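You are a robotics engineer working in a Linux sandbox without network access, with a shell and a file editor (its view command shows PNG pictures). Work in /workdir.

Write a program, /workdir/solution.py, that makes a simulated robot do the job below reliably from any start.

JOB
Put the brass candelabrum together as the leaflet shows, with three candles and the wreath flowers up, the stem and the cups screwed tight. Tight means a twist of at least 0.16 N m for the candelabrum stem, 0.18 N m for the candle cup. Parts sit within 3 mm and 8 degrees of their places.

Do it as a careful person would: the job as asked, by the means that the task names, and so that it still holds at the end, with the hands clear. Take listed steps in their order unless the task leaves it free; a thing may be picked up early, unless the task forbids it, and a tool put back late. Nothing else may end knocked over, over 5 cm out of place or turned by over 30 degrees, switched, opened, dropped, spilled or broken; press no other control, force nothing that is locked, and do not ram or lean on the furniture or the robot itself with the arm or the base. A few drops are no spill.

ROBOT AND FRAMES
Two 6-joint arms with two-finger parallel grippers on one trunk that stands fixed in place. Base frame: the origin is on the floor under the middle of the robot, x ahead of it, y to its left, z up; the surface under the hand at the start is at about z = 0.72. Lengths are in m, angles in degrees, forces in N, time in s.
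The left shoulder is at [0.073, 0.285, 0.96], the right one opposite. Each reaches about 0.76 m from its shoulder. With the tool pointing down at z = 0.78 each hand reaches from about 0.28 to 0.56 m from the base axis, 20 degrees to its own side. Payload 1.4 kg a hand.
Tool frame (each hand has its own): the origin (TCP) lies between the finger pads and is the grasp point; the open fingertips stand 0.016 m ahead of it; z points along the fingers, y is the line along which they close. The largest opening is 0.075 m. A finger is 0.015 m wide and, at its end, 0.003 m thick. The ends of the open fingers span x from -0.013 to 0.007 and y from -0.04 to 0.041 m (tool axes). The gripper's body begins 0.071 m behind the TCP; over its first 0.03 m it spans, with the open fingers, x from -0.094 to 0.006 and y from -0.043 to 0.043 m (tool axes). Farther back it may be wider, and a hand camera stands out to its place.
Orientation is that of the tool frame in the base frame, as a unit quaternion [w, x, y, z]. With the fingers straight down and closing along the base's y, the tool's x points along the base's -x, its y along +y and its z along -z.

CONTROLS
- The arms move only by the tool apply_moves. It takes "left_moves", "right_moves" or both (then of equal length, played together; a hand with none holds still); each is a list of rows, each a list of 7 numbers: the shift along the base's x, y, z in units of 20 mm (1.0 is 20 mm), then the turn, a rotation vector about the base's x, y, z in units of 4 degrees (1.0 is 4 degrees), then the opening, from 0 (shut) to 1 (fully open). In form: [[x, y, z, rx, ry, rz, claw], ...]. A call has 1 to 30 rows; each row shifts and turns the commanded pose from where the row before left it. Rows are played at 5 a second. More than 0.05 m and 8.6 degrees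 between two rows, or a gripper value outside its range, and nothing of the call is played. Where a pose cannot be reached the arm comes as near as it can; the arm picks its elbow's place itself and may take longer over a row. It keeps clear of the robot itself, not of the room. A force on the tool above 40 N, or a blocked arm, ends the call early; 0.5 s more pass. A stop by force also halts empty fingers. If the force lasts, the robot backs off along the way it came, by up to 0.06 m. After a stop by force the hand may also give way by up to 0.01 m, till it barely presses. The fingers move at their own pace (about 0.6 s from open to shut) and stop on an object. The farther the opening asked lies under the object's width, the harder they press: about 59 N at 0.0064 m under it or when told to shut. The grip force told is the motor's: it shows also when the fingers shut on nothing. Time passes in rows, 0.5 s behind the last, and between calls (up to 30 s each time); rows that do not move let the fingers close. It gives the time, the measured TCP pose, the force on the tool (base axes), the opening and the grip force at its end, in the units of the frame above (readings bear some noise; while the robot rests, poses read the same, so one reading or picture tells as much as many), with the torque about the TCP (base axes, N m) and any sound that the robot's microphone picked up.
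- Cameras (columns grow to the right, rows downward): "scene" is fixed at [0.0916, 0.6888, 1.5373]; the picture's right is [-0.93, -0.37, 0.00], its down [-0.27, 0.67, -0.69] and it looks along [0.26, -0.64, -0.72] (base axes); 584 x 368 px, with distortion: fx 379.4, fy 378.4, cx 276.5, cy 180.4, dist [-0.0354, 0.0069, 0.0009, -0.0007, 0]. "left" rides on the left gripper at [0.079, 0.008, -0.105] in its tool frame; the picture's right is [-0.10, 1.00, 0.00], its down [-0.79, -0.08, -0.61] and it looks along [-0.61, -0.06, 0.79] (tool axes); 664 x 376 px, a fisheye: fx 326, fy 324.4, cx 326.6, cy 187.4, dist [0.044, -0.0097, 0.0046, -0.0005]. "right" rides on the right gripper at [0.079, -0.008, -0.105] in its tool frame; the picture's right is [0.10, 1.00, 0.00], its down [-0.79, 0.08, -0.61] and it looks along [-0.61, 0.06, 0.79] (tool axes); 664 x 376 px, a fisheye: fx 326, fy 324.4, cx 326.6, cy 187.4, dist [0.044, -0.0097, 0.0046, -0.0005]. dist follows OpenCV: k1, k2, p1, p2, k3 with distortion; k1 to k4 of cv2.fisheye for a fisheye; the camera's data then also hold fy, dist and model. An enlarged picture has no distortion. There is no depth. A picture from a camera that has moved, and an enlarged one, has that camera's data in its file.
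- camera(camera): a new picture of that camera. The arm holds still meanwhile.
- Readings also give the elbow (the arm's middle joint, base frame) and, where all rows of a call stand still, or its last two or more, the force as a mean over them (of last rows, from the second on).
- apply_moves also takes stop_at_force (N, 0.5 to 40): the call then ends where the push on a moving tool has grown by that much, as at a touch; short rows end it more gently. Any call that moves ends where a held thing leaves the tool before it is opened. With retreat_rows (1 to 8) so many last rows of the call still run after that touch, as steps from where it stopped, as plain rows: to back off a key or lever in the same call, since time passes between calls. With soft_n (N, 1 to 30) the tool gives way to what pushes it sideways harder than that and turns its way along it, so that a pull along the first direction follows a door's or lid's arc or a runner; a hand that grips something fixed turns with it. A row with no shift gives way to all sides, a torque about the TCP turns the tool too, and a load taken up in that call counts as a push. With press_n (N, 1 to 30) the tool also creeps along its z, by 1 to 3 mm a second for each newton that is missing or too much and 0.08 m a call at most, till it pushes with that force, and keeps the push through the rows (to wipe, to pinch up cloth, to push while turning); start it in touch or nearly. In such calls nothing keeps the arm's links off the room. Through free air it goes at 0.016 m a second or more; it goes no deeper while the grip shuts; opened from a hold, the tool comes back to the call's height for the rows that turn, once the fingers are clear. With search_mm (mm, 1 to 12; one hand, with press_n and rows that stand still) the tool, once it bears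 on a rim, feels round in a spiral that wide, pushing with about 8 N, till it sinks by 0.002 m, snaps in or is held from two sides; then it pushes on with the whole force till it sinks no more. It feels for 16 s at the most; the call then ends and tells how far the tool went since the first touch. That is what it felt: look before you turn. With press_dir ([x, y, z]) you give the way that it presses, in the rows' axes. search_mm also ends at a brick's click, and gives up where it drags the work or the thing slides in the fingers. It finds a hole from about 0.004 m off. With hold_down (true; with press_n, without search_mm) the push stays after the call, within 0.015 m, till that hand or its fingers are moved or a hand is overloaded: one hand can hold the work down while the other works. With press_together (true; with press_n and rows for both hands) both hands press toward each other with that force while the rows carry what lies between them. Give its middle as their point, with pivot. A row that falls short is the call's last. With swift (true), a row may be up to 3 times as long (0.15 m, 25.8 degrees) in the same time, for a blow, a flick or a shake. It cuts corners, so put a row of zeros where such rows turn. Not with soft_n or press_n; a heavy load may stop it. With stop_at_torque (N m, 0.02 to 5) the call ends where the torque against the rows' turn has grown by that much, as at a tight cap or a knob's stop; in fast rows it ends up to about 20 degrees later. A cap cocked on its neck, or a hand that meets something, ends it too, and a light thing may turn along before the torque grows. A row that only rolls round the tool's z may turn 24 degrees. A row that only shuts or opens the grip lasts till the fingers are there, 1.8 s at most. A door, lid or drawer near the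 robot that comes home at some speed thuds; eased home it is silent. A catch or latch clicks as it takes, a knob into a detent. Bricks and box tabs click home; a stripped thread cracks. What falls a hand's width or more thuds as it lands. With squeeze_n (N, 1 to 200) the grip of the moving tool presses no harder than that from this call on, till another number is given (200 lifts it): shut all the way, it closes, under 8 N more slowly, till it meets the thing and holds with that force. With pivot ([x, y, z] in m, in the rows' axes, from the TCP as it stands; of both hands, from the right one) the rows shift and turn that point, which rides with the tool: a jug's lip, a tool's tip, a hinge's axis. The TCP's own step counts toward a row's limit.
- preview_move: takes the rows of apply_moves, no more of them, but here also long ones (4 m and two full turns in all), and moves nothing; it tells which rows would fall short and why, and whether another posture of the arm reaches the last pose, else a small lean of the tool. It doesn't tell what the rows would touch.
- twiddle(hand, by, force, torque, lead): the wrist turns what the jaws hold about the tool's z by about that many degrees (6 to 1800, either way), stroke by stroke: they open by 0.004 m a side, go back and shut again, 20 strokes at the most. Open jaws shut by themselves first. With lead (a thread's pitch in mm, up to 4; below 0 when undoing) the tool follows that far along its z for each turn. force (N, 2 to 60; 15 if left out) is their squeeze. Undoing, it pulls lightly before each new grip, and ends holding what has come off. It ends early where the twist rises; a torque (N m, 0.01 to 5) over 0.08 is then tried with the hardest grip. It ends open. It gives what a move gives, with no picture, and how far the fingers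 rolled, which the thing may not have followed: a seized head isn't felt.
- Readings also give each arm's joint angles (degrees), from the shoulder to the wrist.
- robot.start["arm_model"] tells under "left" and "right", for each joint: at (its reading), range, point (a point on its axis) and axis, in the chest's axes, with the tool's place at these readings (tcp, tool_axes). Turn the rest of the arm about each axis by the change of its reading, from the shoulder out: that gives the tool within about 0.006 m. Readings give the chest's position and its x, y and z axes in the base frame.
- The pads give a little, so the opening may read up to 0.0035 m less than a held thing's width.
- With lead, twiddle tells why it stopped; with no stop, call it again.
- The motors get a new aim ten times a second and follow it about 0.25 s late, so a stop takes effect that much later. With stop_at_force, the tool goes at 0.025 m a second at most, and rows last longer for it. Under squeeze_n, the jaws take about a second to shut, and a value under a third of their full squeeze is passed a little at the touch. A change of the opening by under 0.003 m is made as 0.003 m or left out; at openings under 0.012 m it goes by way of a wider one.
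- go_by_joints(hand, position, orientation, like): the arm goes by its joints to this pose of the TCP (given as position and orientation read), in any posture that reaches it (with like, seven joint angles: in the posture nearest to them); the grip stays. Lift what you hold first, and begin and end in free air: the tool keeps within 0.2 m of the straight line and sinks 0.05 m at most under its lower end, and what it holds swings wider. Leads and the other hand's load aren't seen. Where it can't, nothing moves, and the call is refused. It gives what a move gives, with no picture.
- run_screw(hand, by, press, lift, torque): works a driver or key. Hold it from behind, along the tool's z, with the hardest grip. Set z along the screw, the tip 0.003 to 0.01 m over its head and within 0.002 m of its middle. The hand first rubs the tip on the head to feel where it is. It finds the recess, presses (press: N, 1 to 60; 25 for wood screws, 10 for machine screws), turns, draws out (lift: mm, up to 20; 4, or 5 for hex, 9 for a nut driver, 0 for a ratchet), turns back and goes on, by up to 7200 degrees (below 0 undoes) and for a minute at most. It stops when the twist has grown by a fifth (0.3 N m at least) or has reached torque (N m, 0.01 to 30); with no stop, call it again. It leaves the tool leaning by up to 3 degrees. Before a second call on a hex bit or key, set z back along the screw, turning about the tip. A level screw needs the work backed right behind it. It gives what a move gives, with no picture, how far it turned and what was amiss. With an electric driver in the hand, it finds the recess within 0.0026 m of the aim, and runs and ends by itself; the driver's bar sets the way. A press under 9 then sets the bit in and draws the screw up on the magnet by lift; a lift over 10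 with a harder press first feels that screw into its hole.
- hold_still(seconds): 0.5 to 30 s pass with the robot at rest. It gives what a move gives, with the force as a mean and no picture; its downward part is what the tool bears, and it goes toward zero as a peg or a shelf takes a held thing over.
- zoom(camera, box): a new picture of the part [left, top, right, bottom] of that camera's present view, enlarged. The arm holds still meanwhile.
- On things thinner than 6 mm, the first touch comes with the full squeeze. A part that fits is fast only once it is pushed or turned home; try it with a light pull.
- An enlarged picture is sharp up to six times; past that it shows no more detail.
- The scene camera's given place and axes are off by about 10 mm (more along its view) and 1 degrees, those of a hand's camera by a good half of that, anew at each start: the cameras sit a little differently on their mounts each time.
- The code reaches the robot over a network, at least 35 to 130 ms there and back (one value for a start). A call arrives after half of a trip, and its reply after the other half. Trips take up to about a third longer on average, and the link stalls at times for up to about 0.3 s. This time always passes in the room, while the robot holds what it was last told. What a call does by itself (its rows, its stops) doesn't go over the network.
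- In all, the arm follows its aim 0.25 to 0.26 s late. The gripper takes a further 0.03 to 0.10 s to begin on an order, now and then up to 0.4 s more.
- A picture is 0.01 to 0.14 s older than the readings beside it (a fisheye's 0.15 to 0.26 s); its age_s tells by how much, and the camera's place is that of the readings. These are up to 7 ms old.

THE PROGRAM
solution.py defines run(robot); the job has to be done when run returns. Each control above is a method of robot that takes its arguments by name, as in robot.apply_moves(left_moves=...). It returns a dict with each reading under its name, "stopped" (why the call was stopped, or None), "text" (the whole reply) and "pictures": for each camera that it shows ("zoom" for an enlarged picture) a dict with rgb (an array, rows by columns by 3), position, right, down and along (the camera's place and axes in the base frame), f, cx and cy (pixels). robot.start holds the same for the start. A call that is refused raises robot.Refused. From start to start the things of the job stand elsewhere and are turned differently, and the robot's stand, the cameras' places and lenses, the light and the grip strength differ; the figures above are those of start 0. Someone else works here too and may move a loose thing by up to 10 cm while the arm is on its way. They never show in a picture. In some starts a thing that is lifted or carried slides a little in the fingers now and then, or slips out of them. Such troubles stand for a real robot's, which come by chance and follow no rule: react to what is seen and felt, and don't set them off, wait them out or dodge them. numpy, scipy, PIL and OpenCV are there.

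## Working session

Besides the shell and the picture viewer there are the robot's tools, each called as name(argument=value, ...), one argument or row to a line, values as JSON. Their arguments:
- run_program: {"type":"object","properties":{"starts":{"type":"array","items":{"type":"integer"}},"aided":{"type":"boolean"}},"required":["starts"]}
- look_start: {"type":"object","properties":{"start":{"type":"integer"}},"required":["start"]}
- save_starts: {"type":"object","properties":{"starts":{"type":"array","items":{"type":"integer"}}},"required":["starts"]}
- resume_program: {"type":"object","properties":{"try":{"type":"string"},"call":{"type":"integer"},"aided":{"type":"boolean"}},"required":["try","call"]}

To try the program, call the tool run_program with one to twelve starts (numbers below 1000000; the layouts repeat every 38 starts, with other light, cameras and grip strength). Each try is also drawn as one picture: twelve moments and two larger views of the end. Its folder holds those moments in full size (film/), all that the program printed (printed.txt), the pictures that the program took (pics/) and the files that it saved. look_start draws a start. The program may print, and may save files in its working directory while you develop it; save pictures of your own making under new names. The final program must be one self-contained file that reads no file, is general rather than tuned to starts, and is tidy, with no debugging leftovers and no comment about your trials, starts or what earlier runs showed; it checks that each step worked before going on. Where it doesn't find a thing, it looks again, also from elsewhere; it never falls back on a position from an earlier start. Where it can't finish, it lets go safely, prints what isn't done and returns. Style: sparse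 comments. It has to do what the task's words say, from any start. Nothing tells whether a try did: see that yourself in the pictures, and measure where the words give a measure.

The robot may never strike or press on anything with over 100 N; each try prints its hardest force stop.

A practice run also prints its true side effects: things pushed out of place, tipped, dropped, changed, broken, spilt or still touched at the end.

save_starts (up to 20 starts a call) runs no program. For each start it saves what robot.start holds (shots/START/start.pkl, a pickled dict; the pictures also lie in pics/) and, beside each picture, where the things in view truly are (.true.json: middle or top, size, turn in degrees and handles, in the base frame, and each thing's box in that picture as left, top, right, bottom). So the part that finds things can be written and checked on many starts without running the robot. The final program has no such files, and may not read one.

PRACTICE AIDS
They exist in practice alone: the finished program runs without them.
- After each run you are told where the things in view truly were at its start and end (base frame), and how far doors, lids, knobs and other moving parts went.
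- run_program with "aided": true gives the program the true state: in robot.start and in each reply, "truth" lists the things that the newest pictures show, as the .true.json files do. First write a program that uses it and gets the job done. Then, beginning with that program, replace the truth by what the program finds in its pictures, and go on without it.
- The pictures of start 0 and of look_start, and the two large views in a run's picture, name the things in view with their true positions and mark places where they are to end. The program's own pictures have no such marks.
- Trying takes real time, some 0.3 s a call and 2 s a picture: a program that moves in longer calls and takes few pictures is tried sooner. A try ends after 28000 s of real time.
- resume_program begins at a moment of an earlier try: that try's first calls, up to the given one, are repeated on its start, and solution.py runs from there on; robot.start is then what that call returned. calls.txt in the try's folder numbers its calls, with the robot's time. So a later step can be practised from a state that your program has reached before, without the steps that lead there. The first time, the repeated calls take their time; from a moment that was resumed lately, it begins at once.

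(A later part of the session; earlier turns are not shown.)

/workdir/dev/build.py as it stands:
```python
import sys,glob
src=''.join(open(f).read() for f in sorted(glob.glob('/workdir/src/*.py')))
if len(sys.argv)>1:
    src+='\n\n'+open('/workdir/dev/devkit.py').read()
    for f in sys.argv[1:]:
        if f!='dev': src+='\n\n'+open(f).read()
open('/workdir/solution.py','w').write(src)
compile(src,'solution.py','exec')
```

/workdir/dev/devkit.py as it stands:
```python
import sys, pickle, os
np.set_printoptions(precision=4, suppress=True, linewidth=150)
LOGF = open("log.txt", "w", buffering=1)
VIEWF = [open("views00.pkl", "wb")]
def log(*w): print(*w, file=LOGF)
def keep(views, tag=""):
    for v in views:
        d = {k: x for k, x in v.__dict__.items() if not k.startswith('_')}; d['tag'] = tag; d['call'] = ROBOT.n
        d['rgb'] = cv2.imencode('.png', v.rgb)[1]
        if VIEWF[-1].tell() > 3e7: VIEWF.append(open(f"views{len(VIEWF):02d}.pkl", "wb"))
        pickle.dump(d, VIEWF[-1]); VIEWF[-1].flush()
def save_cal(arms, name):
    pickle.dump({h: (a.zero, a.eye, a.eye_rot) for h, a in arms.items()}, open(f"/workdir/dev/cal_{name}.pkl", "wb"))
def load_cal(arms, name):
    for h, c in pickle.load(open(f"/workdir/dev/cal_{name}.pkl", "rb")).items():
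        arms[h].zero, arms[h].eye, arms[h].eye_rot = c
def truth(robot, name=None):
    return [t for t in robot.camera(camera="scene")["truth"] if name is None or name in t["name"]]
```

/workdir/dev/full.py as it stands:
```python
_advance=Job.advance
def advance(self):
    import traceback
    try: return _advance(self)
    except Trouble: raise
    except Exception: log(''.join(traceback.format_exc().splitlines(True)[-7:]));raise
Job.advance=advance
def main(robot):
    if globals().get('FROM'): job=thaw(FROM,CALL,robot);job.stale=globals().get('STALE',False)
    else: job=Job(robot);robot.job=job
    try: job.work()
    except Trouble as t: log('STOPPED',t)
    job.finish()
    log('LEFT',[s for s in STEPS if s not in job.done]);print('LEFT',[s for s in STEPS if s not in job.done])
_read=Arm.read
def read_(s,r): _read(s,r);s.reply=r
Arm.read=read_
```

View /workdir/runs/072_start1005/film.png

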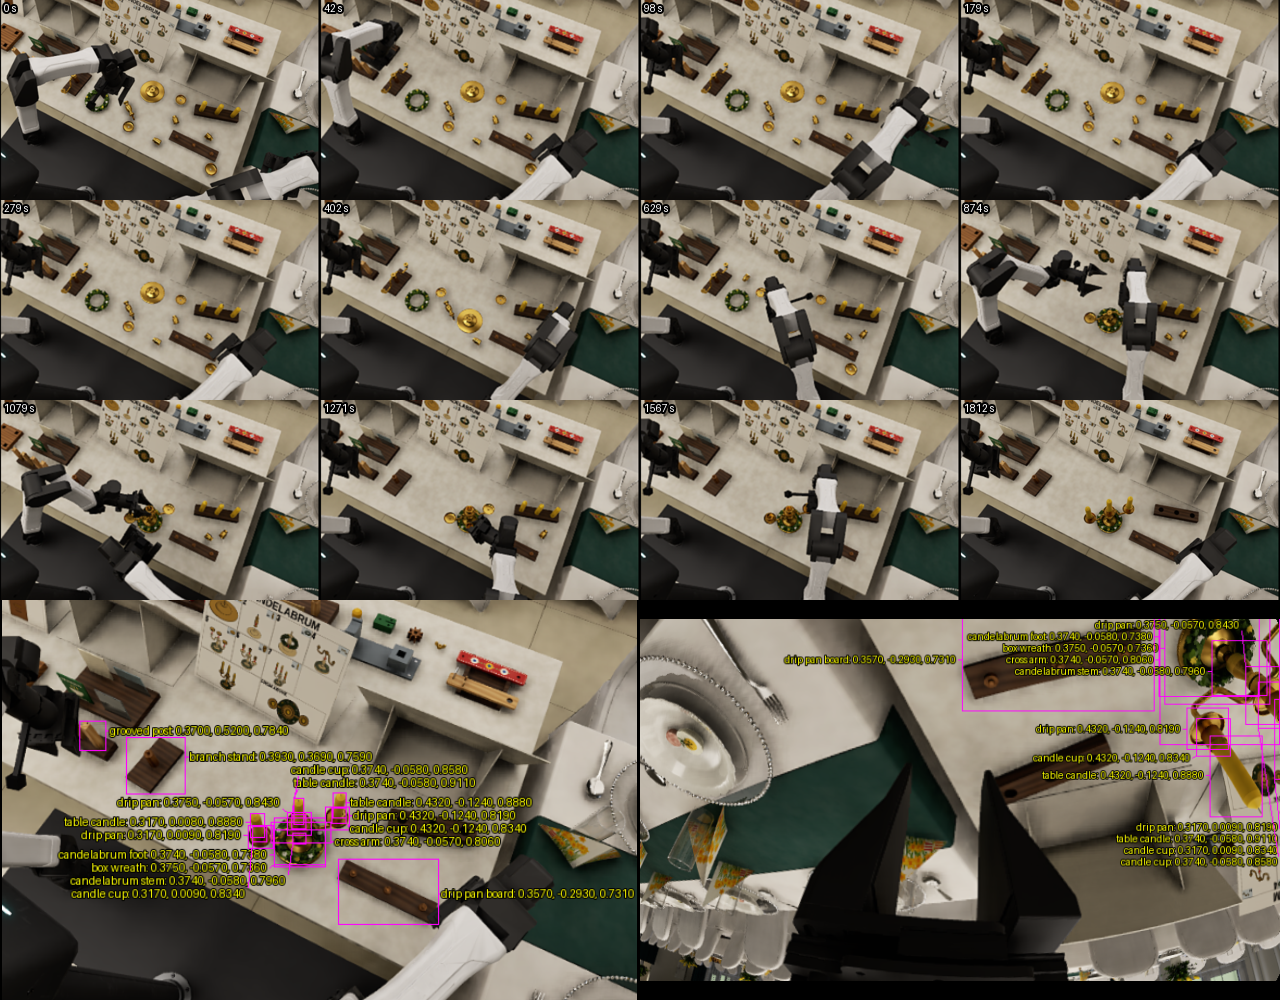

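```bash
cd /workdir && cp solution.py dev/solution_072.py; ls runs/072_start1005; tail -5 runs/072_start1005/calls.txt | cut -c1-200
```

```text
calls.txt
film
film.png
pics
printed.txt
solution.py
808 1801.6 s apply_moves
809 1805.5 s apply_moves
810 1806.5 s apply_moves
811 1807.5 s apply_moves
812 1811.7 s apply_moves
```

run_program(
  starts=[1006,1007,1008,1009,1010,1011],
)

```text
start 1006: the program ran to its end; ended at 1861 s after 814 calls; force stops 0; side effects: none; picture: runs/073_start1006/film.png
truly, at the start (base frame, m): candelabrum foot middle [0.438, -0.094, 0.738], turned 179.0 degrees; box wreath middle [0.394, 0.057, 0.73], turned 92.0 degrees; cross arm middle [0.482, 0.314, 0.771], turned -2.0 degrees; drip pan middle [0.301, -0.426, 0.726], turned 176.0 degrees; table candle middle [0.558, -0.23, 0.783], turned -90.0 degrees; drip pan middle [0.431, -0.404, 0.726], turned 76.0 degrees; table candle middle [0.558, -0.305, 0.783], turned -90.0 degrees; drip pan middle [0.362, -0.509, 0.726], turned -109.0 degrees; table candle middle [0.557, -0.38, 0.783], turned -90.0 degrees; candelabrum stem middle [0.549, 0.165, 0.734], turned 163.0 degrees; candle cup middle [0.299, -0.202, 0.734], turned 120.0 degrees; candle cup middle [0.566, -0.12, 0.734], turned -125.0 degrees; candle cup middle [0.57, -0.461, 0.734], turned -105.0 degrees; grooved post middle [0.37, 0.47, 0.784], turned 0.0 degrees; side pane middle [0.472, 0.488, 0.775], turned -90.0 degrees; grooved post middle [0.37, 0.53, 0.784], turned 90.0 degrees
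truly, at the end (base frame, m): candelabrum foot middle [0.332, -0.08, 0.738], turned 180.0 degrees; box wreath middle [0.332, -0.08, 0.736], turned 114.0 degrees; cross arm middle [0.333, -0.08, 0.806], turned -82.0 degrees; drip pan middle [0.332, -0.08, 0.843], turned -133.0 degrees; table candle middle [0.332, -0.08, 0.912], turned -61.0 degrees; drip pan middle [0.32, 0.008, 0.819], turned 124.0 degrees; table candle middle [0.32, 0.007, 0.888], turned -40.0 degrees; drip pan middle [0.345, -0.166, 0.819], turned -79.0 degrees; table candle middle [0.345, -0.167, 0.887], turned -50.0 degrees; candelabrum stem middle [0.332, -0.08, 0.796], turned 46.0 degrees; candle cup middle [0.332, -0.08, 0.858], turned -115.0 degrees; candle cup middle [0.32, 0.008, 0.834], turned 71.0 degrees; candle cup middle [0.345, -0.167, 0.834], turned -46.0 degrees; grooved post middle [0.37, 0.47, 0.784], turned 0.0 degrees; grooved post middle [0.37, 0.53, 0.784], turned 90.0 degrees; drip pan board middle [0.36, -0.345, 0.731], turned -90.0 degrees
The candelabrum is put together.

start 1007: the program ran to its end; ended at 1498 s after 705 calls; force stops 0; side effects: none; picture: runs/073_start1007/film.png
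truly, at the start (base frame, m): candelabrum foot middle [0.392, -0.137, 0.738], turned -89.0 degrees; box wreath middle [0.353, 0.054, 0.73], turned 14.0 degrees; cross arm middle [0.365, 0.32, 0.771], turned 10.0 degrees; drip pan middle [0.426, -0.433, 0.726], turned 139.0 degrees; table candle middle [0.545, -0.302, 0.783], turned -80.0 degrees; drip pan middle [0.327, -0.489, 0.729], turned -178.0 degrees; table candle middle [0.558, -0.376, 0.783], turned -80.0 degrees; drip pan middle [0.274, -0.269, 0.726], turned -112.0 degrees; table candle middle [0.572, -0.45, 0.783], turned -80.0 degrees; candelabrum stem middle [0.493, 0.111, 0.734], turned -138.0 degrees; candle cup middle [0.514, -0.093, 0.734], turned 168.0 degrees; candle cup middle [0.265, -0.396, 0.734], turned -65.0 degrees; candle cup middle [0.464, -0.327, 0.734], turned 146.0 degrees; grooved post middle [0.37, 0.47, 0.784], turned 0.0 degrees; side pane middle [0.472, 0.488, 0.775], turned -90.0 degrees; grooved post middle [0.37, 0.53, 0.784], turned 90.0 degrees
truly, at the end (base frame, m): candelabrum foot middle [0.315, -0.092, 0.738], turned -80.0 degrees; box wreath middle [0.314, -0.092, 0.736], turned 31.0 degrees; cross arm middle [0.315, -0.092, 0.806], turned -89.0 degrees; drip pan middle [0.317, -0.18, 0.819], turned 179.0 degrees; table candle middle [0.316, -0.18, 0.888], turned -48.0 degrees; drip pan middle [0.314, -0.092, 0.843], turned -37.0 degrees; table candle middle [0.314, -0.004, 0.888], turned -20.0 degrees; drip pan middle [0.313, -0.004, 0.819], turned -2.0 degrees; table candle middle [0.315, -0.092, 0.911], turned -20.0 degrees; candelabrum stem middle [0.315, -0.092, 0.796], turned -39.0 degrees; candle cup middle [0.315, -0.092, 0.858], turned 77.0 degrees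; candle cup middle [0.316, -0.18, 0.834], turned -71.0 degrees; candle cup middle [0.313, -0.004, 0.834], turned 117.0 degrees; grooved post middle [0.37, 0.47, 0.784], turned 0.0 degrees; grooved post middle [0.37, 0.53, 0.784], turned 90.0 degrees; drip pan board middle [0.353, -0.358, 0.731], turned -89.0 degrees
The candelabrum is put together.

start 1008: the program ran to its end; ended at 1773 s after 751 calls; force stops 0; side effects: none; picture: runs/073_start1008/film.png
truly, at the start (base frame, m): candelabrum foot middle [0.41, -0.022, 0.738], turned 142.0 degrees; box wreath middle [0.416, 0.209, 0.73], turned -81.0 degrees; cross arm middle [0.438, 0.42, 0.771], turned 16.0 degrees; drip pan middle [0.426, -0.415, 0.726], turned 8.0 degrees; table candle middle [0.482, -0.184, 0.783], turned -85.0 degrees; drip pan middle [0.216, -0.163, 0.726], turned -10.0 degrees; table candle middle [0.488, -0.259, 0.783], turned -85.0 degrees; drip pan middle [0.214, -0.335, 0.726], turned 45.0 degrees; table candle middle [0.494, -0.334, 0.783], turned -85.0 degrees; candelabrum stem middle [0.533, 0.11, 0.734], turned -93.0 degrees; candle cup middle [0.535, -0.031, 0.734], turned 120.0 degrees; candle cup middle [0.375, -0.308, 0.734], turned 180.0 degrees; candle cup middle [0.223, 0.044, 0.734], turned 160.0 degrees; drip pan board middle [0.31, -0.245, 0.731], turned -90.0 degrees; candle block middle [0.488, -0.259, 0.733], turned -85.0 degrees; rattle leaflet middle [0.671, -0.21, 0.853], turned 90.0 degrees
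truly, at the end (base frame, m): candelabrum foot middle [0.344, -0.031, 0.738], turned 141.0 degrees; box wreath middle [0.344, -0.029, 0.736], turned -89.0 degrees; cross arm middle [0.343, -0.03, 0.806], turned -81.0 degrees; drip pan middle [0.357, -0.118, 0.819], turned 42.0 degrees; table candle middle [0.357, -0.118, 0.887], turned -69.0 degrees; drip pan middle [0.33, 0.056, 0.819], turned 174.0 degrees; table candle middle [0.33, 0.056, 0.888], turned -35.0 degrees; drip pan middle [0.343, -0.031, 0.843], turned 3.0 degrees; table candle middle [0.343, -0.031, 0.911], turned -35.0 degrees; candelabrum stem middle [0.344, -0.031, 0.796], turned -92.0 degrees; candle cup middle [0.357, -0.117, 0.834], turned -113.0 degrees; candle cup middle [0.33, 0.056, 0.834], turned 36.0 degrees; candle cup middle [0.344, -0.031, 0.858], turned 85.0 degrees; grooved post middle [0.32, 0.57, 0.784], turned 0.0 degrees; drip pan board middle [0.31, -0.245, 0.731], turned -90.0 degrees; grooved post middle [0.32, 0.63, 0.784], turned 90.0 degrees
The candelabrum is put together.

start 1009: the program ran to its end; ended at 1948 s after 891 calls; force stops 0; side effects: none; picture: runs/073_start1009/film.png
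truly, at the start (base frame, m): candelabrum foot middle [0.516, 0.109, 0.738], turned 86.0 degrees; box wreath middle [0.414, 0.295, 0.73], turned 9.0 degrees; cross arm middle [0.444, 0.439, 0.771], turned 8.0 degrees; drip pan middle [0.371, 0.015, 0.726], turned -121.0 degrees; table candle middle [0.611, -0.094, 0.783], turned -89.0 degrees; drip pan middle [0.319, -0.093, 0.726], turned -154.0 degrees; table candle middle [0.612, -0.169, 0.783], turned -89.0 degrees; drip pan middle [0.313, -0.215, 0.726], turned 69.0 degrees; table candle middle [0.613, -0.244, 0.783], turned -89.0 degrees; candelabrum stem middle [0.579, 0.293, 0.734], turned -35.0 degrees; candle cup middle [0.392, 0.167, 0.734], turned -69.0 degrees; candle cup middle [0.494, -0.008, 0.734], turned 122.0 degrees; candle cup middle [0.598, -0.034, 0.734], turned -177.0 degrees; drip pan board middle [0.41, -0.145, 0.731], turned -90.0 degrees; branch stand middle [0.444, 0.439, 0.759], turned -82.0 degrees; candle block middle [0.612, -0.169, 0.733], turned -89.0 degrees
truly, at the end (base frame, m): candelabrum foot middle [0.43, 0.089, 0.738], turned 77.0 degrees; box wreath middle [0.43, 0.09, 0.736], turned 39.0 degrees; cross arm middle [0.43, 0.089, 0.806], turned 60.0 degrees; drip pan middle [0.386, 0.013, 0.819], turned -122.0 degrees; table candle middle [0.474, 0.166, 0.888], turned -57.0 degrees; drip pan middle [0.474, 0.166, 0.819], turned -127.0 degrees; table candle middle [0.43, 0.089, 0.912], turned -54.0 degrees; drip pan middle [0.43, 0.09, 0.843], turned 99.0 degrees; table candle middle [0.385, 0.013, 0.888], turned -39.0 degrees; candelabrum stem middle [0.43, 0.089, 0.796], turned 127.0 degrees; candle cup middle [0.386, 0.013, 0.834], turned 107.0 degrees; candle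 cup middle [0.474, 0.165, 0.834], turned -168.0 degrees; candle cup middle [0.43, 0.089, 0.858], turned -146.0 degrees; fork middle [0.246, -0.501, 0.766], turned 0.0 degrees; branch stand middle [0.444, 0.44, 0.759], turned -82.0 degrees; soup plate middle [0.288, -0.698, 0.784], turned -109.0 degrees
The candelabrum is put together.

start 1010: the program ran to its end; ended at 1852 s after 825 calls; force stops 0; side effects: none; picture: runs/073_start1010/film.png
truly, at the start (base frame, m): candelabrum foot middle [0.339, 0.138, 0.738], turned 3.0 degrees; box wreath middle [0.323, 0.32, 0.73], turned 102.0 degrees; cross arm middle [0.452, 0.488, 0.771], turned -24.0 degrees; drip pan middle [0.446, 0.01, 0.726], turned -55.0 degrees; table candle middle [0.549, -0.025, 0.783], turned -94.0 degrees; drip pan middle [0.423, -0.193, 0.726], turned 73.0 degrees; table candle middle [0.545, -0.1, 0.783], turned -94.0 degrees; drip pan middle [0.329, -0.319, 0.73], turned 171.0 degrees; table candle middle [0.54, -0.174, 0.783], turned -94.0 degrees; candelabrum stem middle [0.459, 0.222, 0.734], turned -110.0 degrees; candle cup middle [0.316, -0.014, 0.734], turned -151.0 degrees; candle cup middle [0.29, -0.09, 0.734], turned 27.0 degrees; candle cup middle [0.454, -0.352, 0.734], turned -135.0 degrees; drip pan board middle [0.36, -0.195, 0.731], turned -90.0 degrees; candle block middle [0.545, -0.1, 0.733], turned -94.0 degrees; rattle leaflet middle [0.721, -0.16, 0.853], turned 90.0 degrees
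truly, at the end (base frame, m): candelabrum foot middle [0.344, 0.099, 0.738], turned 21.0 degrees; box wreath middle [0.344, 0.099, 0.736], turned 69.0 degrees; cross arm middle [0.344, 0.1, 0.806], turned -90.0 degrees; drip pan middle [0.344, 0.188, 0.819], turned 25.0 degrees; table candle middle [0.344, 0.188, 0.888], turned -69.0 degrees; drip pan middle [0.344, 0.011, 0.819], turned 103.0 degrees; table candle middle [0.344, 0.099, 0.912], turned -53.0 degrees; drip pan middle [0.344, 0.099, 0.843], turned 166.0 degrees; table candle middle [0.344, 0.011, 0.888], turned -64.0 degrees; candelabrum stem middle [0.344, 0.099, 0.796], turned 43.0 degrees; candle cup middle [0.344, 0.099, 0.858], turned -127.0 degrees; candle cup middle [0.344, 0.012, 0.834], turned -33.0 degrees; candle cup middle [0.344, 0.188, 0.834], turned -161.0 degrees; fork middle [0.196, -0.551, 0.766], turned 0.0 degrees; grooved post middle [0.37, 0.62, 0.784], turned 0.0 degrees; branch stand middle [0.45, 0.487, 0.759], turned -114.0 degrees
The candelabrum is put together.

start 1011: the program ran to its end; ended at 1543 s after 696 calls; force stops 0; side effects: none; picture: runs/073_start1011/film.png
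truly, at the start (base frame, m): candelabrum foot middle [0.444, -0.078, 0.738], turned 119.0 degrees; box wreath middle [0.387, 0.191, 0.73], turned -6.0 degrees; cross arm middle [0.399, 0.355, 0.771], turned -1.0 degrees; drip pan middle [0.307, -0.176, 0.726], turned -72.0 degrees; table candle middle [0.574, -0.21, 0.783], turned -93.0 degrees; drip pan middle [0.436, -0.219, 0.726], turned -176.0 degrees; table candle middle [0.57, -0.285, 0.783], turned -93.0 degrees; drip pan middle [0.372, -0.33, 0.734], turned 37.0 degrees; table candle middle [0.566, -0.36, 0.783], turned -93.0 degrees; candelabrum stem middle [0.527, 0.143, 0.734], turned 160.0 degrees; candle cup middle [0.581, 0.064, 0.734], turned 160.0 degrees; candle cup middle [0.282, -0.256, 0.734], turned -19.0 degrees; candle cup middle [0.464, -0.388, 0.734], turned 57.0 degrees; grooved post middle [0.37, 0.52, 0.784], turned 0.0 degrees; side pane middle [0.472, 0.538, 0.775], turned -90.0 degrees; grooved post middle [0.37, 0.58, 0.784], turned 90.0 degrees
truly, at the end (base frame, m): candelabrum foot middle [0.364, -0.021, 0.738], turned 119.0 degrees; box wreath middle [0.364, -0.021, 0.736], turned 15.0 degrees; cross arm middle [0.364, -0.021, 0.806], turned -69.0 degrees; drip pan middle [0.395, -0.103, 0.819], turned -4.0 degrees; table candle middle [0.332, 0.061, 0.888], turned -43.0 degrees; drip pan middle [0.332, 0.061, 0.819], turned -156.0 degrees; table candle middle [0.395, -0.103, 0.888], turned -64.0 degrees; drip pan middle [0.364, -0.022, 0.843], turned 169.0 degrees; table candle middle [0.364, -0.021, 0.912], turned -43.0 degrees; candelabrum stem middle [0.364, -0.021, 0.796], turned 57.0 degrees; candle cup middle [0.395, -0.103, 0.834], turned 100.0 degrees; candle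 cup middle [0.332, 0.061, 0.834], turned 35.0 degrees; candle cup middle [0.364, -0.021, 0.858], turned -125.0 degrees; grooved post middle [0.37, 0.52, 0.784], turned 0.0 degrees; drip pan board middle [0.36, -0.295, 0.731], turned -90.0 degrees; grooved post middle [0.37, 0.58, 0.784], turned 90.0 degrees
The candelabrum is put together.
```

```bash
cd /workdir; a=$(grep -n "^# ---" solution.py | sed -n 2p | cut -d: -f1); b=$(grep -n "^# ---.*keeping clear" solution.py | cut -d: -f1); grep -n "^# ---" solution.py; sed -n "${a},${b}p" solution.py | head -c 29000
```

```text
75:# ---------------------------------------------------------------- arms
338:# ---------------------------------------------------------------- cameras
525:# ---------------------------------------------------------------- shapes
634:# ---------------------------------------------------------------- fitting outlines
832:# ---------------------------------------------------------------- keeping clear
1056:# ---------------------------------------------------------------- finding the things
1327:# ---------------------------------------------------------------- handling
1677:# ---------------------------------------------------------------- the job
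# ---------------------------------------------------------------- cameras

class View:
    """A picture from a hand camera, placed by the calibrated arm."""

    def __init__(self, picture, arm):
        self.rgb = np.asarray(picture["rgb"])[..., :3]
        self.size = np.array(self.rgb.shape[1::-1])
        self.f = np.array([picture["f"], picture.get("fy", picture["f"])], float)
        self.centre = np.array([picture["cx"], picture["cy"]], float) - 0.5
        self.k = np.array(picture["dist"], float) if picture.get("model") == "fisheye" else None
        self.hand, self.bent, self.gap = arm.hand, arm.motor + arm.slack, arm.gap
        self.place(arm)

    def place(self, arm):
        self.tcp, self.tool = arm.chain.pose(self.bent + arm.zero)
        self.p, self.rot = self.tcp + self.tool @ arm.eye, self.tool @ arm.eye_rot
        hands = hand_pieces(self.tcp, self.tool, self.gap, own=True) + hand_pieces(*arm.other.pose, arm.other.gap)
        self.hands = [ConvexHull(piece).equations for piece in hands]

    def warp(self, t):
        k, t2 = self.k, t * t
        return 1 + t2 * (k[0] + t2 * (k[1] + t2 * (k[2] + t2 * k[3])))

    def project(self, points):
        c = (points - self.p) @ self.rot
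        if self.k is None:
            scale = 1 / np.maximum(c[..., 2], 1e-3)
        else:
            r = np.hypot(c[..., 0], c[..., 1]) + 1e-9
            t = np.minimum(np.arctan2(r, c[..., 2]), 1.6)
            scale = t * self.warp(t) / r
        return c[..., :2] * scale[..., None] * self.f + self.centre

    def own_rays(self, pixels):
        xy = (pixels - self.centre) / self.f
        r = norm(xy)[..., None] + 1e-9
        if self.k is None:
            return unit(np.concatenate([xy, np.ones_like(r)], -1))
        t = r
        for _ in range(6):
            t = r / self.warp(t)
        return np.concatenate([xy / r * np.sin(t), np.cos(t)], -1)

    def rays(self, pixels):
        return self.own_rays(np.asarray(pixels, float)) @ self.rot.T

    def inside(self, pixels, margin=0):
        return ((pixels >= margin) & (pixels <= self.size - 1 - margin)).all(-1)


def sample(image, pixels):
    flat = np.asarray(pixels, np.float32).reshape(-1, 2)
    grid = np.pad(flat, ((0, -len(flat) % 1024), (0, 0))).reshape(-1, 1024, 2)
    out = cv2.remap(image, grid, None, cv2.INTER_LINEAR, borderMode=cv2.BORDER_REPLICATE)
    return out.reshape((-1,) + image.shape[2:])[:len(flat)].reshape(np.shape(pixels)[:-1] + image.shape[2:])


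def own_fingers(views):
    """The pixels that stay dark in all of a hand's pictures."""
    bright = np.sort([cv2.GaussianBlur(v.rgb.max(-1), (0, 0), 1) for v in views], axis=0)[-2]
    labels, _ = ndimage.label(bright < 0.42 * np.percentile(bright, 75))
    return np.isin(labels, np.setdiff1d(labels[-1], [0]))


def feature_tracks(views, hidden):
    """Points of the room seen in several views: per sighting its view, track and ray."""
    sift = cv2.SIFT_create(1200, contrastThreshold=0.02)
    found = []
    for v in views:
        mask = 255 - 255 * cv2.dilate(hidden[v.hand].astype(np.uint8), np.ones((13, 13), np.uint8))
        points, marks = sift.detectAndCompute(cv2.cvtColor(v.rgb, cv2.COLOR_RGB2GRAY), mask)
        rays = v.own_rays(np.array([k.pt for k in points]) - 0.25)
        found.append((rays, np.sqrt(marks / marks.sum(1, keepdims=True))))
    first = np.r_[0, np.cumsum([len(rays) for rays, _ in found])]
    links = []
    for i, j in itertools.combinations(range(len(views)), 2):
        like = found[i][1] @ found[j][1].T
        a, b = np.arange(len(like)), like.argmax(1)
        best, mutual = like[a, b], like.argmax(0)[b] == a
        like[a, b] = 0
        ra, rb = found[i][0], found[j][0][b]
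        plane = unit(np.cross(ra @ views[i].rot.T, views[j].p - views[i].p))
        ok = mutual & (1 - best < 0.62 * (1 - like.max(1))) & (np.abs((plane * (rb @ views[j].rot.T)).sum(1)) < 0.2)
        if ok.sum() < 14:
            continue
        _, fits = cv2.findEssentialMat(ra[ok, :2] / ra[ok, 2:], rb[ok, :2] / rb[ok, 2:], np.eye(3), cv2.RANSAC, 0.99, 0.003)
        if fits is not None and fits.sum() >= 12:
            links.append(np.c_[first[i] + a[ok], first[j] + b[ok]][fits.ravel() > 0])
    if len(links) < len(views):
        raise Trouble("the pictures have too little in common to calibrate the arms")
    links = np.vstack(links)
    graph = sparse.coo_matrix((np.ones(len(links)), links.T), shape=(first[-1],) * 2)
    track = sparse.csgraph.connected_components(graph, directed=False)[1]
    view = np.repeat(np.arange(len(views)), np.diff(first))
    count = np.bincount(track)
    distinct = np.bincount(np.unique(np.c_[track, view], axis=0)[:, 0])
    keep = ((count >= 2) & (count == distinct))[track]
    return view[keep], np.unique(track[keep], return_inverse=True)[1], np.vstack([rays for rays, _ in found])[keep]


def calibrate(arms, views, hidden):
    """Bundle adjustment of the joints' zeros and the cameras' mounts.

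    Returns the points of the room, and how the corrections move the views with their covariance.
    """
    view, track, seen = feature_tracks(views, hidden)
    n, names = len(views), list(arms)
    across = unit(np.cross(seen, Y))
    across = np.stack([across, np.cross(seen, across)], 1)
    x = np.zeros(24 + 6 * n)
    spread = np.r_[np.tile([0.025] * 6 + [0.005] * 3 + [0.008] * 3, 2), np.tile([3e-4] * 3 + [1e-3] * 3, n)]

    def cameras():
        places, rots, effect = [], [], np.zeros((n, 6, len(x)))
        for i, v in enumerate(views):
            arm, o, own = arms[v.hand], 12 * names.index(v.hand), 24 + 6 * i
            q = v.bent + arm.zero + x[o:o + 6]
            p, rot = arm.chain.pose(q)
            eye = p + rot @ (arm.eye + x[o + 6:o + 9])
            places.append(eye + x[own:own + 3])
            rots.append(turn(x[own + 3:own + 6]) @ rot @ turn(x[o + 9:o + 12]) @ arm.eye_rot)
            effect[i, :, o:o + 6] = arm.chain.jacobian(q, eye)
            effect[i, :3, o + 6:o + 9] = effect[i, 3:, o + 9:o + 12] = rot
            effect[i, :, own:own + 6] = np.eye(6)
        return np.array(places)[view], np.array(rots)[view], effect.reshape(6 * n, -1)

    rows = np.arange(2 * len(view)).repeat(9)
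    cols = np.c_[6 * view[:, None] + np.arange(6), 6 * n + 3 * track[:, None] + np.arange(3)].repeat(2, 0).ravel()
    for it in range(20):
        p, rot, effect = cameras()
        ray = np.einsum("nij,nj->ni", rot, seen)
        if it in (0, 4, 8):
            off = np.eye(3) - ray[:, :, None] * ray[:, None, :]
            lhs, rhs = np.zeros((track.max() + 1, 3, 3)), np.zeros((track.max() + 1, 3, 1))
            np.add.at(lhs, track, off + 1e-6 * np.eye(3))
            np.add.at(rhs, track, off @ p[..., None] + 1e-6 * (p + ray)[..., None])
            points = np.linalg.solve(lhs, rhs)[..., 0]
        far = norm(points[track] - p)
        toward = unit(points[track] - p)
        sides = np.einsum("nkj,nij->nki", across, rot)
        miss = np.einsum("nki,ni->nk", sides, toward)
        usable = ((toward * ray).sum(1) > 0.9) & (far > 0.1)
        weight = usable / np.sqrt(1 + (norm(miss) / max(0.0015, 0.06 * 0.68 ** it)) ** 2) / 0.0011
        by_point = (sides - miss[:, :, None] * toward[:, None, :]) / np.maximum(far, 0.1)[:, None, None]
        blocks = np.concatenate([-by_point, sides @ skew(toward), by_point], 2) * weight[:, None, None]
        jac = sparse.csr_matrix((blocks.ravel(), (rows, cols)))
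        cam, pts, res = jac[:, :6 * n], jac[:, 6 * n:], (miss * weight[:, None]).ravel()
        own = (pts.T @ pts + 30 * sparse.identity(pts.shape[1])).tobsr((3, 3))
        own = sparse.bsr_matrix((np.linalg.inv(own.data), own.indices, own.indptr))
        mixed = cam.T @ pts
        lhs = effect.T @ (cam.T @ cam - mixed @ own @ mixed.T).toarray() @ effect + np.diag(spread ** -2)
        step = -np.linalg.solve(lhs, effect.T @ (cam.T @ res - mixed @ (own @ (pts.T @ res))) + x / spread ** 2)
        points = points - (own @ (pts.T @ res + mixed.T @ (effect @ step))).reshape(-1, 3)
        x += step
    good = usable & (norm(miss) < 0.003)
    if good.mean() < 0.5:
        raise Trouble("the arms could not be calibrated")
    correct(arms, views, x[:24])
    return points[np.bincount(track, good) >= 3], effect[:, :24], np.linalg.inv(lhs)[:24, :24]


def correct(arms, views, x):
    for arm, own in zip(arms.values(), x.reshape(2, 12)):
        arm.zero = arm.zero + own[:6]
        arm.eye, arm.eye_rot = arm.eye + own[6:9], turn(own[9:]) @ arm.eye_rot
    for v in views:
        v.place(arms[v.hand])


SURVEY = np.array([
    [46, 4, 109, 66, 90, 46], [12, 21, 99, 38, 63, 96], [-41, 8, 119, 46, 60, 88], [-18, 38, 67, 85, 83, 34],
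    [15, 35, 70, 75, 92, -18], [16, 32, 65, 82, 96, -70], [50, 22, 96, 33, 115, -95], [42, 32, 91, 42, 120, -95],
    [8, 11, 122, 33, 124, -94], [-6, 30, 94, 68, 125, -94], [-4, 29, 77, 70, 117, -94], [-19, 31, 72, 71, 104, -83],
    [-18, 23, 87, 51, 109, -92], [-8, -13, 129, 61, 104, -2]]) * DEG
PARK = np.array([-25, -15, 112, 70, 90, 0]) * DEG


def survey(arm, postures):
    views = []
    for q in postures:
        arm.follow(arm.sweep(q), rest=2)
        views.append(arm.look())
    arm.follow(arm.sweep(PARK))
    return views


# ---------------------------------------------------------------- shapes

def ring(centre, axis, radius, n):
    a = np.arange(n) * 2 * np.pi / n
    return np.asarray(centre, float) + radius * heading(a) @ swing(Z, axis).T


def lathe(profile, at=(0, 0, 0), n=48):
    """Convex pieces of a turned shape; the profile lists (radius, height) in mm."""
    rings = [ring(at + z * Z, Z, r, n) * MM for r, z in profile]
    return [np.vstack(pair) for pair in zip(rings, rings[1:])]


def tube(path, radius):
    path = np.array(path, float)
    return [np.vstack([ring(end, b - a, radius, 16) for end in (a, b)]) * MM for a, b in zip(path, path[1:])]


def torus(radius, wide, high, n=20):
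    section = heading(np.arange(12) * np.pi / 6) @ [wide * X, high * Z, Y] + [radius, 0, high]
    cuts = [section @ turn(Z * k * 2 * np.pi / n).T * MM for k in range(n + 1)]
    return [np.vstack(pair) for pair in zip(cuts, cuts[1:])]


def block(*spans):
    return np.array(list(itertools.product(*spans)), float) * MM


SPAN = 88 * MM
BRANCH = [(12, 11), (22.9, 10.8), (28.6, 8.3), (32.1, 3.2), (39.6, -25), (43.3, -31.1), (50.8, -35), (79, -37.4), (85.4, -34.9),
          (88, -28.8), (88, -18)]
SHAPES = {
    "foot": lathe([(61.5, 0), (62, 1), (62, 3), (59, 4.5), (34, 7), (32, 11), (18, 17.5), (12, 22), (13, 24)], n=96)
    + lathe([(3.8, 24), (3.8, 34.5), (3.1, 36)]),
    "stem": lathe([(13, 0), (13, 5), (8, 12), (9, 19), (14.5, 27.5), (14.5, 43), (7.5, 60), (7.5, 66), (13, 70), (13, 73)])
    + lathe([(3.7, 73), (3.7, 102.5), (3, 104)]),
    "cup": lathe([(10, 0), (10, 8), (13.5, 13), (13.5, 32), (15, 36)]),
    "pan": lathe([(11, 0), (20.4, 2.7), (24.1, 4.6), (26.8, 10.5)]),
    "candle": lathe([(11, 0), (11, 100), (9.6, 108), (2, 115)]),
    "wreath": torus(47, 12, 10.5),
    "cross": lathe([(11, 0), (13, 2.5), (13, 17), (11, 20)]) + [
        piece for s in (1, -1) for piece in tube([(s * x, 0, z) for x, z in BRANCH], 4.5)
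        + lathe([(4.7, -18.5), (11, -10), (11, -4)], s * SPAN / MM * X)
        + lathe([(3.8, -4), (3.8, 5.5), (3, 7)], s * SPAN / MM * X)],
}


class Part:
    """A part; p is the middle of its underside and the third column of rot its axis."""

    def __init__(self, kind, p, rot=np.eye(3), shape=None):
        self.kind, self.p, self.rot, self.shape = kind, np.array(p, float), rot, shape or SHAPES[kind]

    @property
    def axis(self):
        return self.rot[:, 2]

    @property
    def height(self):
        return self.shape[-1][:, 2].max() if self.kind != "cross" else 0.02

    def at(self, height):
        return self.p + self.axis * height

    def pieces(self):
        return [self.p + piece @ self.rot.T for piece in self.shape]

    @property
    def middle(self):
        return self.at(self.height / 2)

    def copy(self):
        return Part(self.kind, self.p, self.rot, self.shape)

    def within(self, p, rot):
        """The part as seen from a frame."""
        return Part(self.kind, (self.p - p) @ rot, rot.T @ self.rot)

    def place(self, local, p, rot):
        self.p, self.rot = p + rot @ local.p, rot @ local.rot


def finger_pieces(gap):
    """Convex pieces of both fingers in the tool's frame."""
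    levels = [(14, -4, 3), (-15, -25, 7), (-38, -47, 16), (-52, -95, 22), (-70, -95, 26)]
    rims = [block((back, 8.5), (0, thick), (z,)) for z, back, thick in levels]
    return [(np.vstack(pair) + Y * gap / 2) * [1, s, 1] for s in (1, -1) for pair in zip(rims, rims[1:])]


PALM = [block((-97, 8.5), (-46, 46), (-102, -70)), block((-100, -12), (-32, 32), (-200, -102)),
        block((-12, 80), (-16, 16), (-136, -121))]
CAMERA_BODY = np.array([[x, y, z] for x, z in [(69, -122), (89, -100), (123, -130), (101, -150)] for y in (-24, 24)]) * MM


def hand_pieces(p, rot, gap, own=False):
    return [p + piece @ rot.T for piece in finger_pieces(gap) + (PALM[:1] if own else PALM + [CAMERA_BODY])]


def blocked(eye, points, hulls, margin):
    """Which points are hidden from the eye behind convex hulls grown by the margin."""
    out = np.zeros(len(points), bool)
    for planes in hulls:
        here = planes[:, :3] @ eye + planes[:, 3] - margin
        slope = (points - eye) @ planes[:, :3].T
        t = -here / np.where(np.abs(slope) < 1e-12, 1e-12, slope)
        out |= np.maximum(np.where(slope < 0, t, 0).max(1), 0) < np.minimum(np.where(slope >= 0, t, 1).min(1), 1)
    return out


# ---------------------------------------------------------------- fitting outlines

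def balanced(view):
    """The picture with the tablecloth's colour cast taken out."""
    if not hasattr(view, "_balanced"):
        image = cv2.GaussianBlur(view.rgb.astype(np.float32), (0, 0), 0.7)
        small = image[::4, ::4].reshape(-1, 3)
        pale = small[(small[:, 2] > 0.62 * small[:, 0]) & (small[:, 2] > 0.5 * np.percentile(small[:, 2], 97))]
        white = np.median(pale / (pale[:, 1:2] + 1), axis=0) if len(pale) > 300 else np.array([1.06, 1, 0.92])
        view._balanced = image / (white / white[1]).astype(np.float32)
    return view._balanced


def yellowness(colour):
    return (colour[..., 1] - colour[..., 2]) / (colour[..., 1] + 25)


def leafy(colour):
    return (colour[..., 1] > 1.1 * colour[..., 0]) & (yellowness(colour) > 0.15)


def paint(mask, pixels, value=1):
    hull = cv2.convexHull(np.clip(pixels, -9000, 9000).astype(np.float32))
    cv2.fillConvexPoly(mask, np.round(hull * 16).astype(np.int32), value, cv2.LINE_8, 4)


def outline(view, pieces, others=(), pitch=4.0):
    """Points on the outline of convex pieces: their places, pixels, outward normals and pieces."""
    mask = np.zeros(view.size[::-1], np.uint8)
    every = [*pieces, *others]
    first = np.cumsum([0] + [len(piece) for piece in every])
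    corners = np.vstack(every)
    flat = view.project(corners)
    shown = np.minimum.reduceat((corners - view.p) @ view.rot[:, 2], first[:-1]) > 0.03
    shown &= ((np.maximum.reduceat(flat, first[:-1]) > 0) & (np.minimum.reduceat(flat, first[:-1]) < view.size)).all(1)
    found = [np.zeros((0, 6))]
    for i in np.flatnonzero(shown):
        pixels = flat[first[i]:first[i + 1]]
        paint(mask, pixels)
        if i < len(pieces):
            order = cv2.convexHull(pixels.astype(np.float32), returnPoints=False).ravel()
            order = np.r_[order, order[0]]
            edges, rim = np.diff(pixels[order], axis=0), every[i][order]
            run = np.r_[0, np.cumsum(norm(edges))]
            at = np.arange(pitch / 2, run[-1], pitch)
            k = np.searchsorted(run, at, "right") - 1
            points = rim[k] + ((at - run[k]) / norm(edges[k]))[:, None] * (rim[k + 1] - rim[k])
            found.append(np.c_[points, unit(edges[k, ::-1] * [1, -1]), np.full(len(k), i)])
    found = np.vstack(found)
    pixels, normals = view.project(found[:, :3]), found[:, 3:5]
    free = view.inside(pixels, 5)
    for out in (1.2, 2.5, 4):
        u = np.clip(np.round(pixels + out * normals).astype(int), 0, view.size - 1)
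        free &= mask[u[:, 1], u[:, 0]] == 0
    return found[free, :3], pixels[free], normals[free], found[free, 5].astype(int)


def find_edges(view, pixels, normals, reach):
    """How far along each normal the part's edge lies, and how clear it is."""
    steps = np.arange(-reach - 4, reach + 5)
    colour = sample(balanced(view), pixels[:, None] + steps[:, None] * normals[:, None])
    own = np.clip((yellowness(colour) - 0.04) / 0.4, 0, 1) * ~leafy(colour)
    w = 3 if view.k is None else 2
    box = ndimage.uniform_filter1d(own, 3, axis=1)
    inner, outer = np.roll(box, w, 1), np.roll(box, -w, 1)
    slope = norm(np.gradient(colour, axis=1)) / (colour.max(-1) + 60)
    score = (inner - outer + np.minimum(slope * 2.5, 0.6) * (1 - outer))[:, 4:-4]
    rows = np.arange(len(pixels))
    k = (score * (1 - 0.4 * (steps[4:-4] / reach) ** 2)).argmax(1)
    near = k[:, None] + 4 + np.arange(-2, 3)
    peak = norm(np.gradient(colour, axis=1))[rows[:, None], near] ** 3 + 1e-6
    return (steps[near] * peak).sum(1) / peak.sum(1), np.clip((score[rows, k] - 0.15) / 0.45, 0, 1)


def spread_of(shift, rise, lean, spin):
    return np.diag(np.square([shift, shift, rise, lean, lean, spin]))


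def leeway(shifts):
    """The covariance of the poses of views that may each be off by some distance."""
    return np.diag(np.outer(shifts, [1, 1, 1, 3, 3, 3]).ravel() ** 2)


Match = collections.namedtuple("Match", "shares covariance surprise")


def fit(parts, views, spreads, others=(), search=0.006, rounds=9, loose=None, start=0.0):
    """Moves the parts until their outlines match the views.

    The spreads are the covariances of the parts' shifts and turns along the base's axes, loose that of the views;
    the pose that suits a view best is left in its "fitted". Returns the share of each outline that matched,
    the covariance that the well matched views leave, and how unlikely the whole move is.
    """
    n, m = len(parts), len(views)
    loose = leeway([5e-4] * m) if loose is None else loose
    prior = np.linalg.inv(linalg.block_diag(*spreads, loose))
    x = np.r_[np.zeros(6 * n) + start, np.zeros(6 * m)]
    homes = [(k.p, k.rot) for k in (*parts, *views)]
    pivots = [part.middle for part in parts] + [v.p for v in views]
    owners = np.repeat(np.arange(n), [len(part.shape) for part in parts])
    fixed = [piece for other in others for piece in other.pieces()]

    def move():
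        for k, thing in enumerate((*parts, *views)):
            spin = turn(x[6 * k + 3:6 * k + 6])
            thing.p, thing.rot = pivots[k] + x[6 * k:6 * k + 3] + spin @ (homes[k][0] - pivots[k]), spin @ homes[k][1]

    for it in range(rounds):
        move()
        rows, matched, total, known = [np.zeros((0, len(x) + 4))], np.zeros(n), np.zeros(n), prior.copy()
        pieces = [piece for part in parts for piece in part.pieces()]
        for j, v in enumerate(views):
            *rim, source = outline(v, pieces, fixed, 4.0 if v.k is None else 2.5)
            owner = np.where(blocked(v.p, rim[0], v.hands, 0.0012) | (norm(rim[0] - v.p) > 0.6), n, owners[source])
            for i in np.flatnonzero(np.bincount(owner, minlength=n)[:n] >= 6):
                points, pixels, normals = (a[owner == i] for a in rim)
                pull = np.stack([((v.project(points + 1e-4 * e) - pixels) * normals).sum(1) / 1e-4 for e in np.eye(3)], 1)
                per_metre = np.median(norm(pull))
                reach, noise = int(np.clip(search * 0.62 ** it * per_metre, 3, 60)), 0.5 + per_metre * 1e-4
                shift, clear = find_edges(v, pixels, normals, reach)
                jac = np.zeros((len(points), len(x)))
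                for k, sign in ((i, 1), (n + j, -1)):
                    jac[:, 6 * k:6 * k + 6] = sign * np.c_[pull, np.cross(points - pivots[k] - x[6 * k:6 * k + 3], pull)]
                rows.append(np.c_[jac, shift, clear, np.full((len(points), 2), [noise, reach])])
                good = (np.abs(shift) < 1.6 * noise) & (clear > 0.15)
                matched[i], total[i] = matched[i] + good.sum(), total[i] + len(good)
                if it == rounds - 1 and good.mean() > 0.45:
                    known += jac[good].T @ jac[good] / (noise * 6) ** 2
        rows = np.vstack(rows)
        jac, (shift, clear, noise, reach) = rows[:, :-4], rows[:, -4:].T
        step = np.zeros(len(x))
        for scale in (0.6, 0.3, 0.15):
            weight = clear / (1 + ((shift - jac @ step) / np.maximum(noise, scale * reach)) ** 2) / (noise * 2.5) ** 2
            step = np.linalg.solve(jac.T * weight @ jac + prior, jac.T @ (weight * shift) - prior @ x)
        x += step
    move()
    for v, (p, rot) in zip(views, homes[n:]):
        v.fitted, v.p, v.rot = (v.p, v.rot), p, rot
    return Match(matched / np.maximum(total, 25), np.linalg.inv(known), np.sqrt(x @ prior @ x))


def seek(parts, views, spreads, others=(), loose=None, needed=(0,), tries=10):
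    """Like fit, but starts anew from farther off while one of the needed parts matches poorly."""
    rng, spread = np.random.default_rng(0), linalg.block_diag(*spreads)
    best = None
    for attempt in range(tries):
        trials = [part.copy() for part in parts]
        start = 2 * rng.multivariate_normal(np.zeros(len(spread)), spread) * (attempt > 1)
        match = fit(trials, views, spreads, others, 0.01 if attempt else 0.005, loose=loose, start=start)
        merit = match.shares[list(needed)].sum() - 0.012 * match.surprise
        if best is None or merit > best[0] + 0.04:
            best = merit, match, trials, [v.fitted for v in views]
        if best[1].shares[list(needed)].min() > 0.6:
            break
    for v, pose in zip(views, best[3]):
        v.fitted = pose
    for part, found in zip(parts, best[2]):
        part.p, part.rot = found.p, found.rot
    return best[1]


FLOWERS = ring(Z * 0.0205, Z, 0.0515, 10)


def flowers_in(view, wreath):
    """The bright patches that stand alone on the wreath, as points at the flowers' height."""
    steps = np.arange(-0.072, 0.072, 0.0005)
    plane = wreath.at(FLOWERS[0, 2]) + np.stack(np.meshgrid(steps, steps), -1) @ wreath.rot[:, :2].T
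    pixels = view.project(plane)
    red, green, _ = np.moveaxis(sample(balanced(view), pixels), -1, 0)
    bright = (red > 0.97 * green) & (green > 0.38 * np.percentile(balanced(view)[::8, ::8, 1], 80)) | ~view.inside(pixels, 2)
    labels, count = ndimage.label(ndimage.binary_opening(ndimage.binary_closing(bright, iterations=2, border_value=1), iterations=2))
    patches = [plane[labels == k] for k in range(1, count + 1)]
    found = np.reshape([p.mean(0) for p in patches if 160 < len(p) < 700 and norm(p - p.mean(0)).max() < 0.01], (-1, 3))
    return found[np.abs(norm(found - wreath.at(FLOWERS[0, 2])) - 0.0515) < 0.011]


def fit_flowers(wreath, views, spread):
    """Moves the wreath until its flowers match the views; returns how many did."""
    found = [flowers_in(v, wreath) for v in views]
    eyes, found = np.repeat([v.p for v in views], [len(f) for f in found], 0), np.vstack(found)
    if len(found) < 3:
        return 0
    local = (found - wreath.p) @ wreath.rot
    rot = wreath.rot @ turn(Z * np.angle(np.exp(10j * np.arctan2(local[:, 1], local[:, 0])).sum()) / 10)
    flowers = FLOWERS[norm(wreath.p + FLOWERS @ rot.T - found[:, None]).argmin(1)] @ rot.T

    def misses(x):
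        return np.cross(wreath.p + x[:3] + flowers @ turn(x[3:]).T - eyes, unit(found - eyes)) / 0.0008

    doubt = np.r_[np.sqrt(np.diag(spread)[:5]), 1]
    x = optimize.least_squares(lambda x: np.r_[misses(x).ravel(), x / doubt], np.zeros(6), loss="soft_l1", x_scale=1e-3).x
    matched = (norm(misses(x)) < 3).sum()
    if matched >= 3:
        wreath.p, wreath.rot = wreath.p + x[:3], turn(x[3:]) @ rot
    return matched


# ---------------------------------------------------------------- keeping clear
```

```bash
cd /workdir && python3 dev/build.py dev/jkit.py dev/full.py
```

```text
(no output)
```

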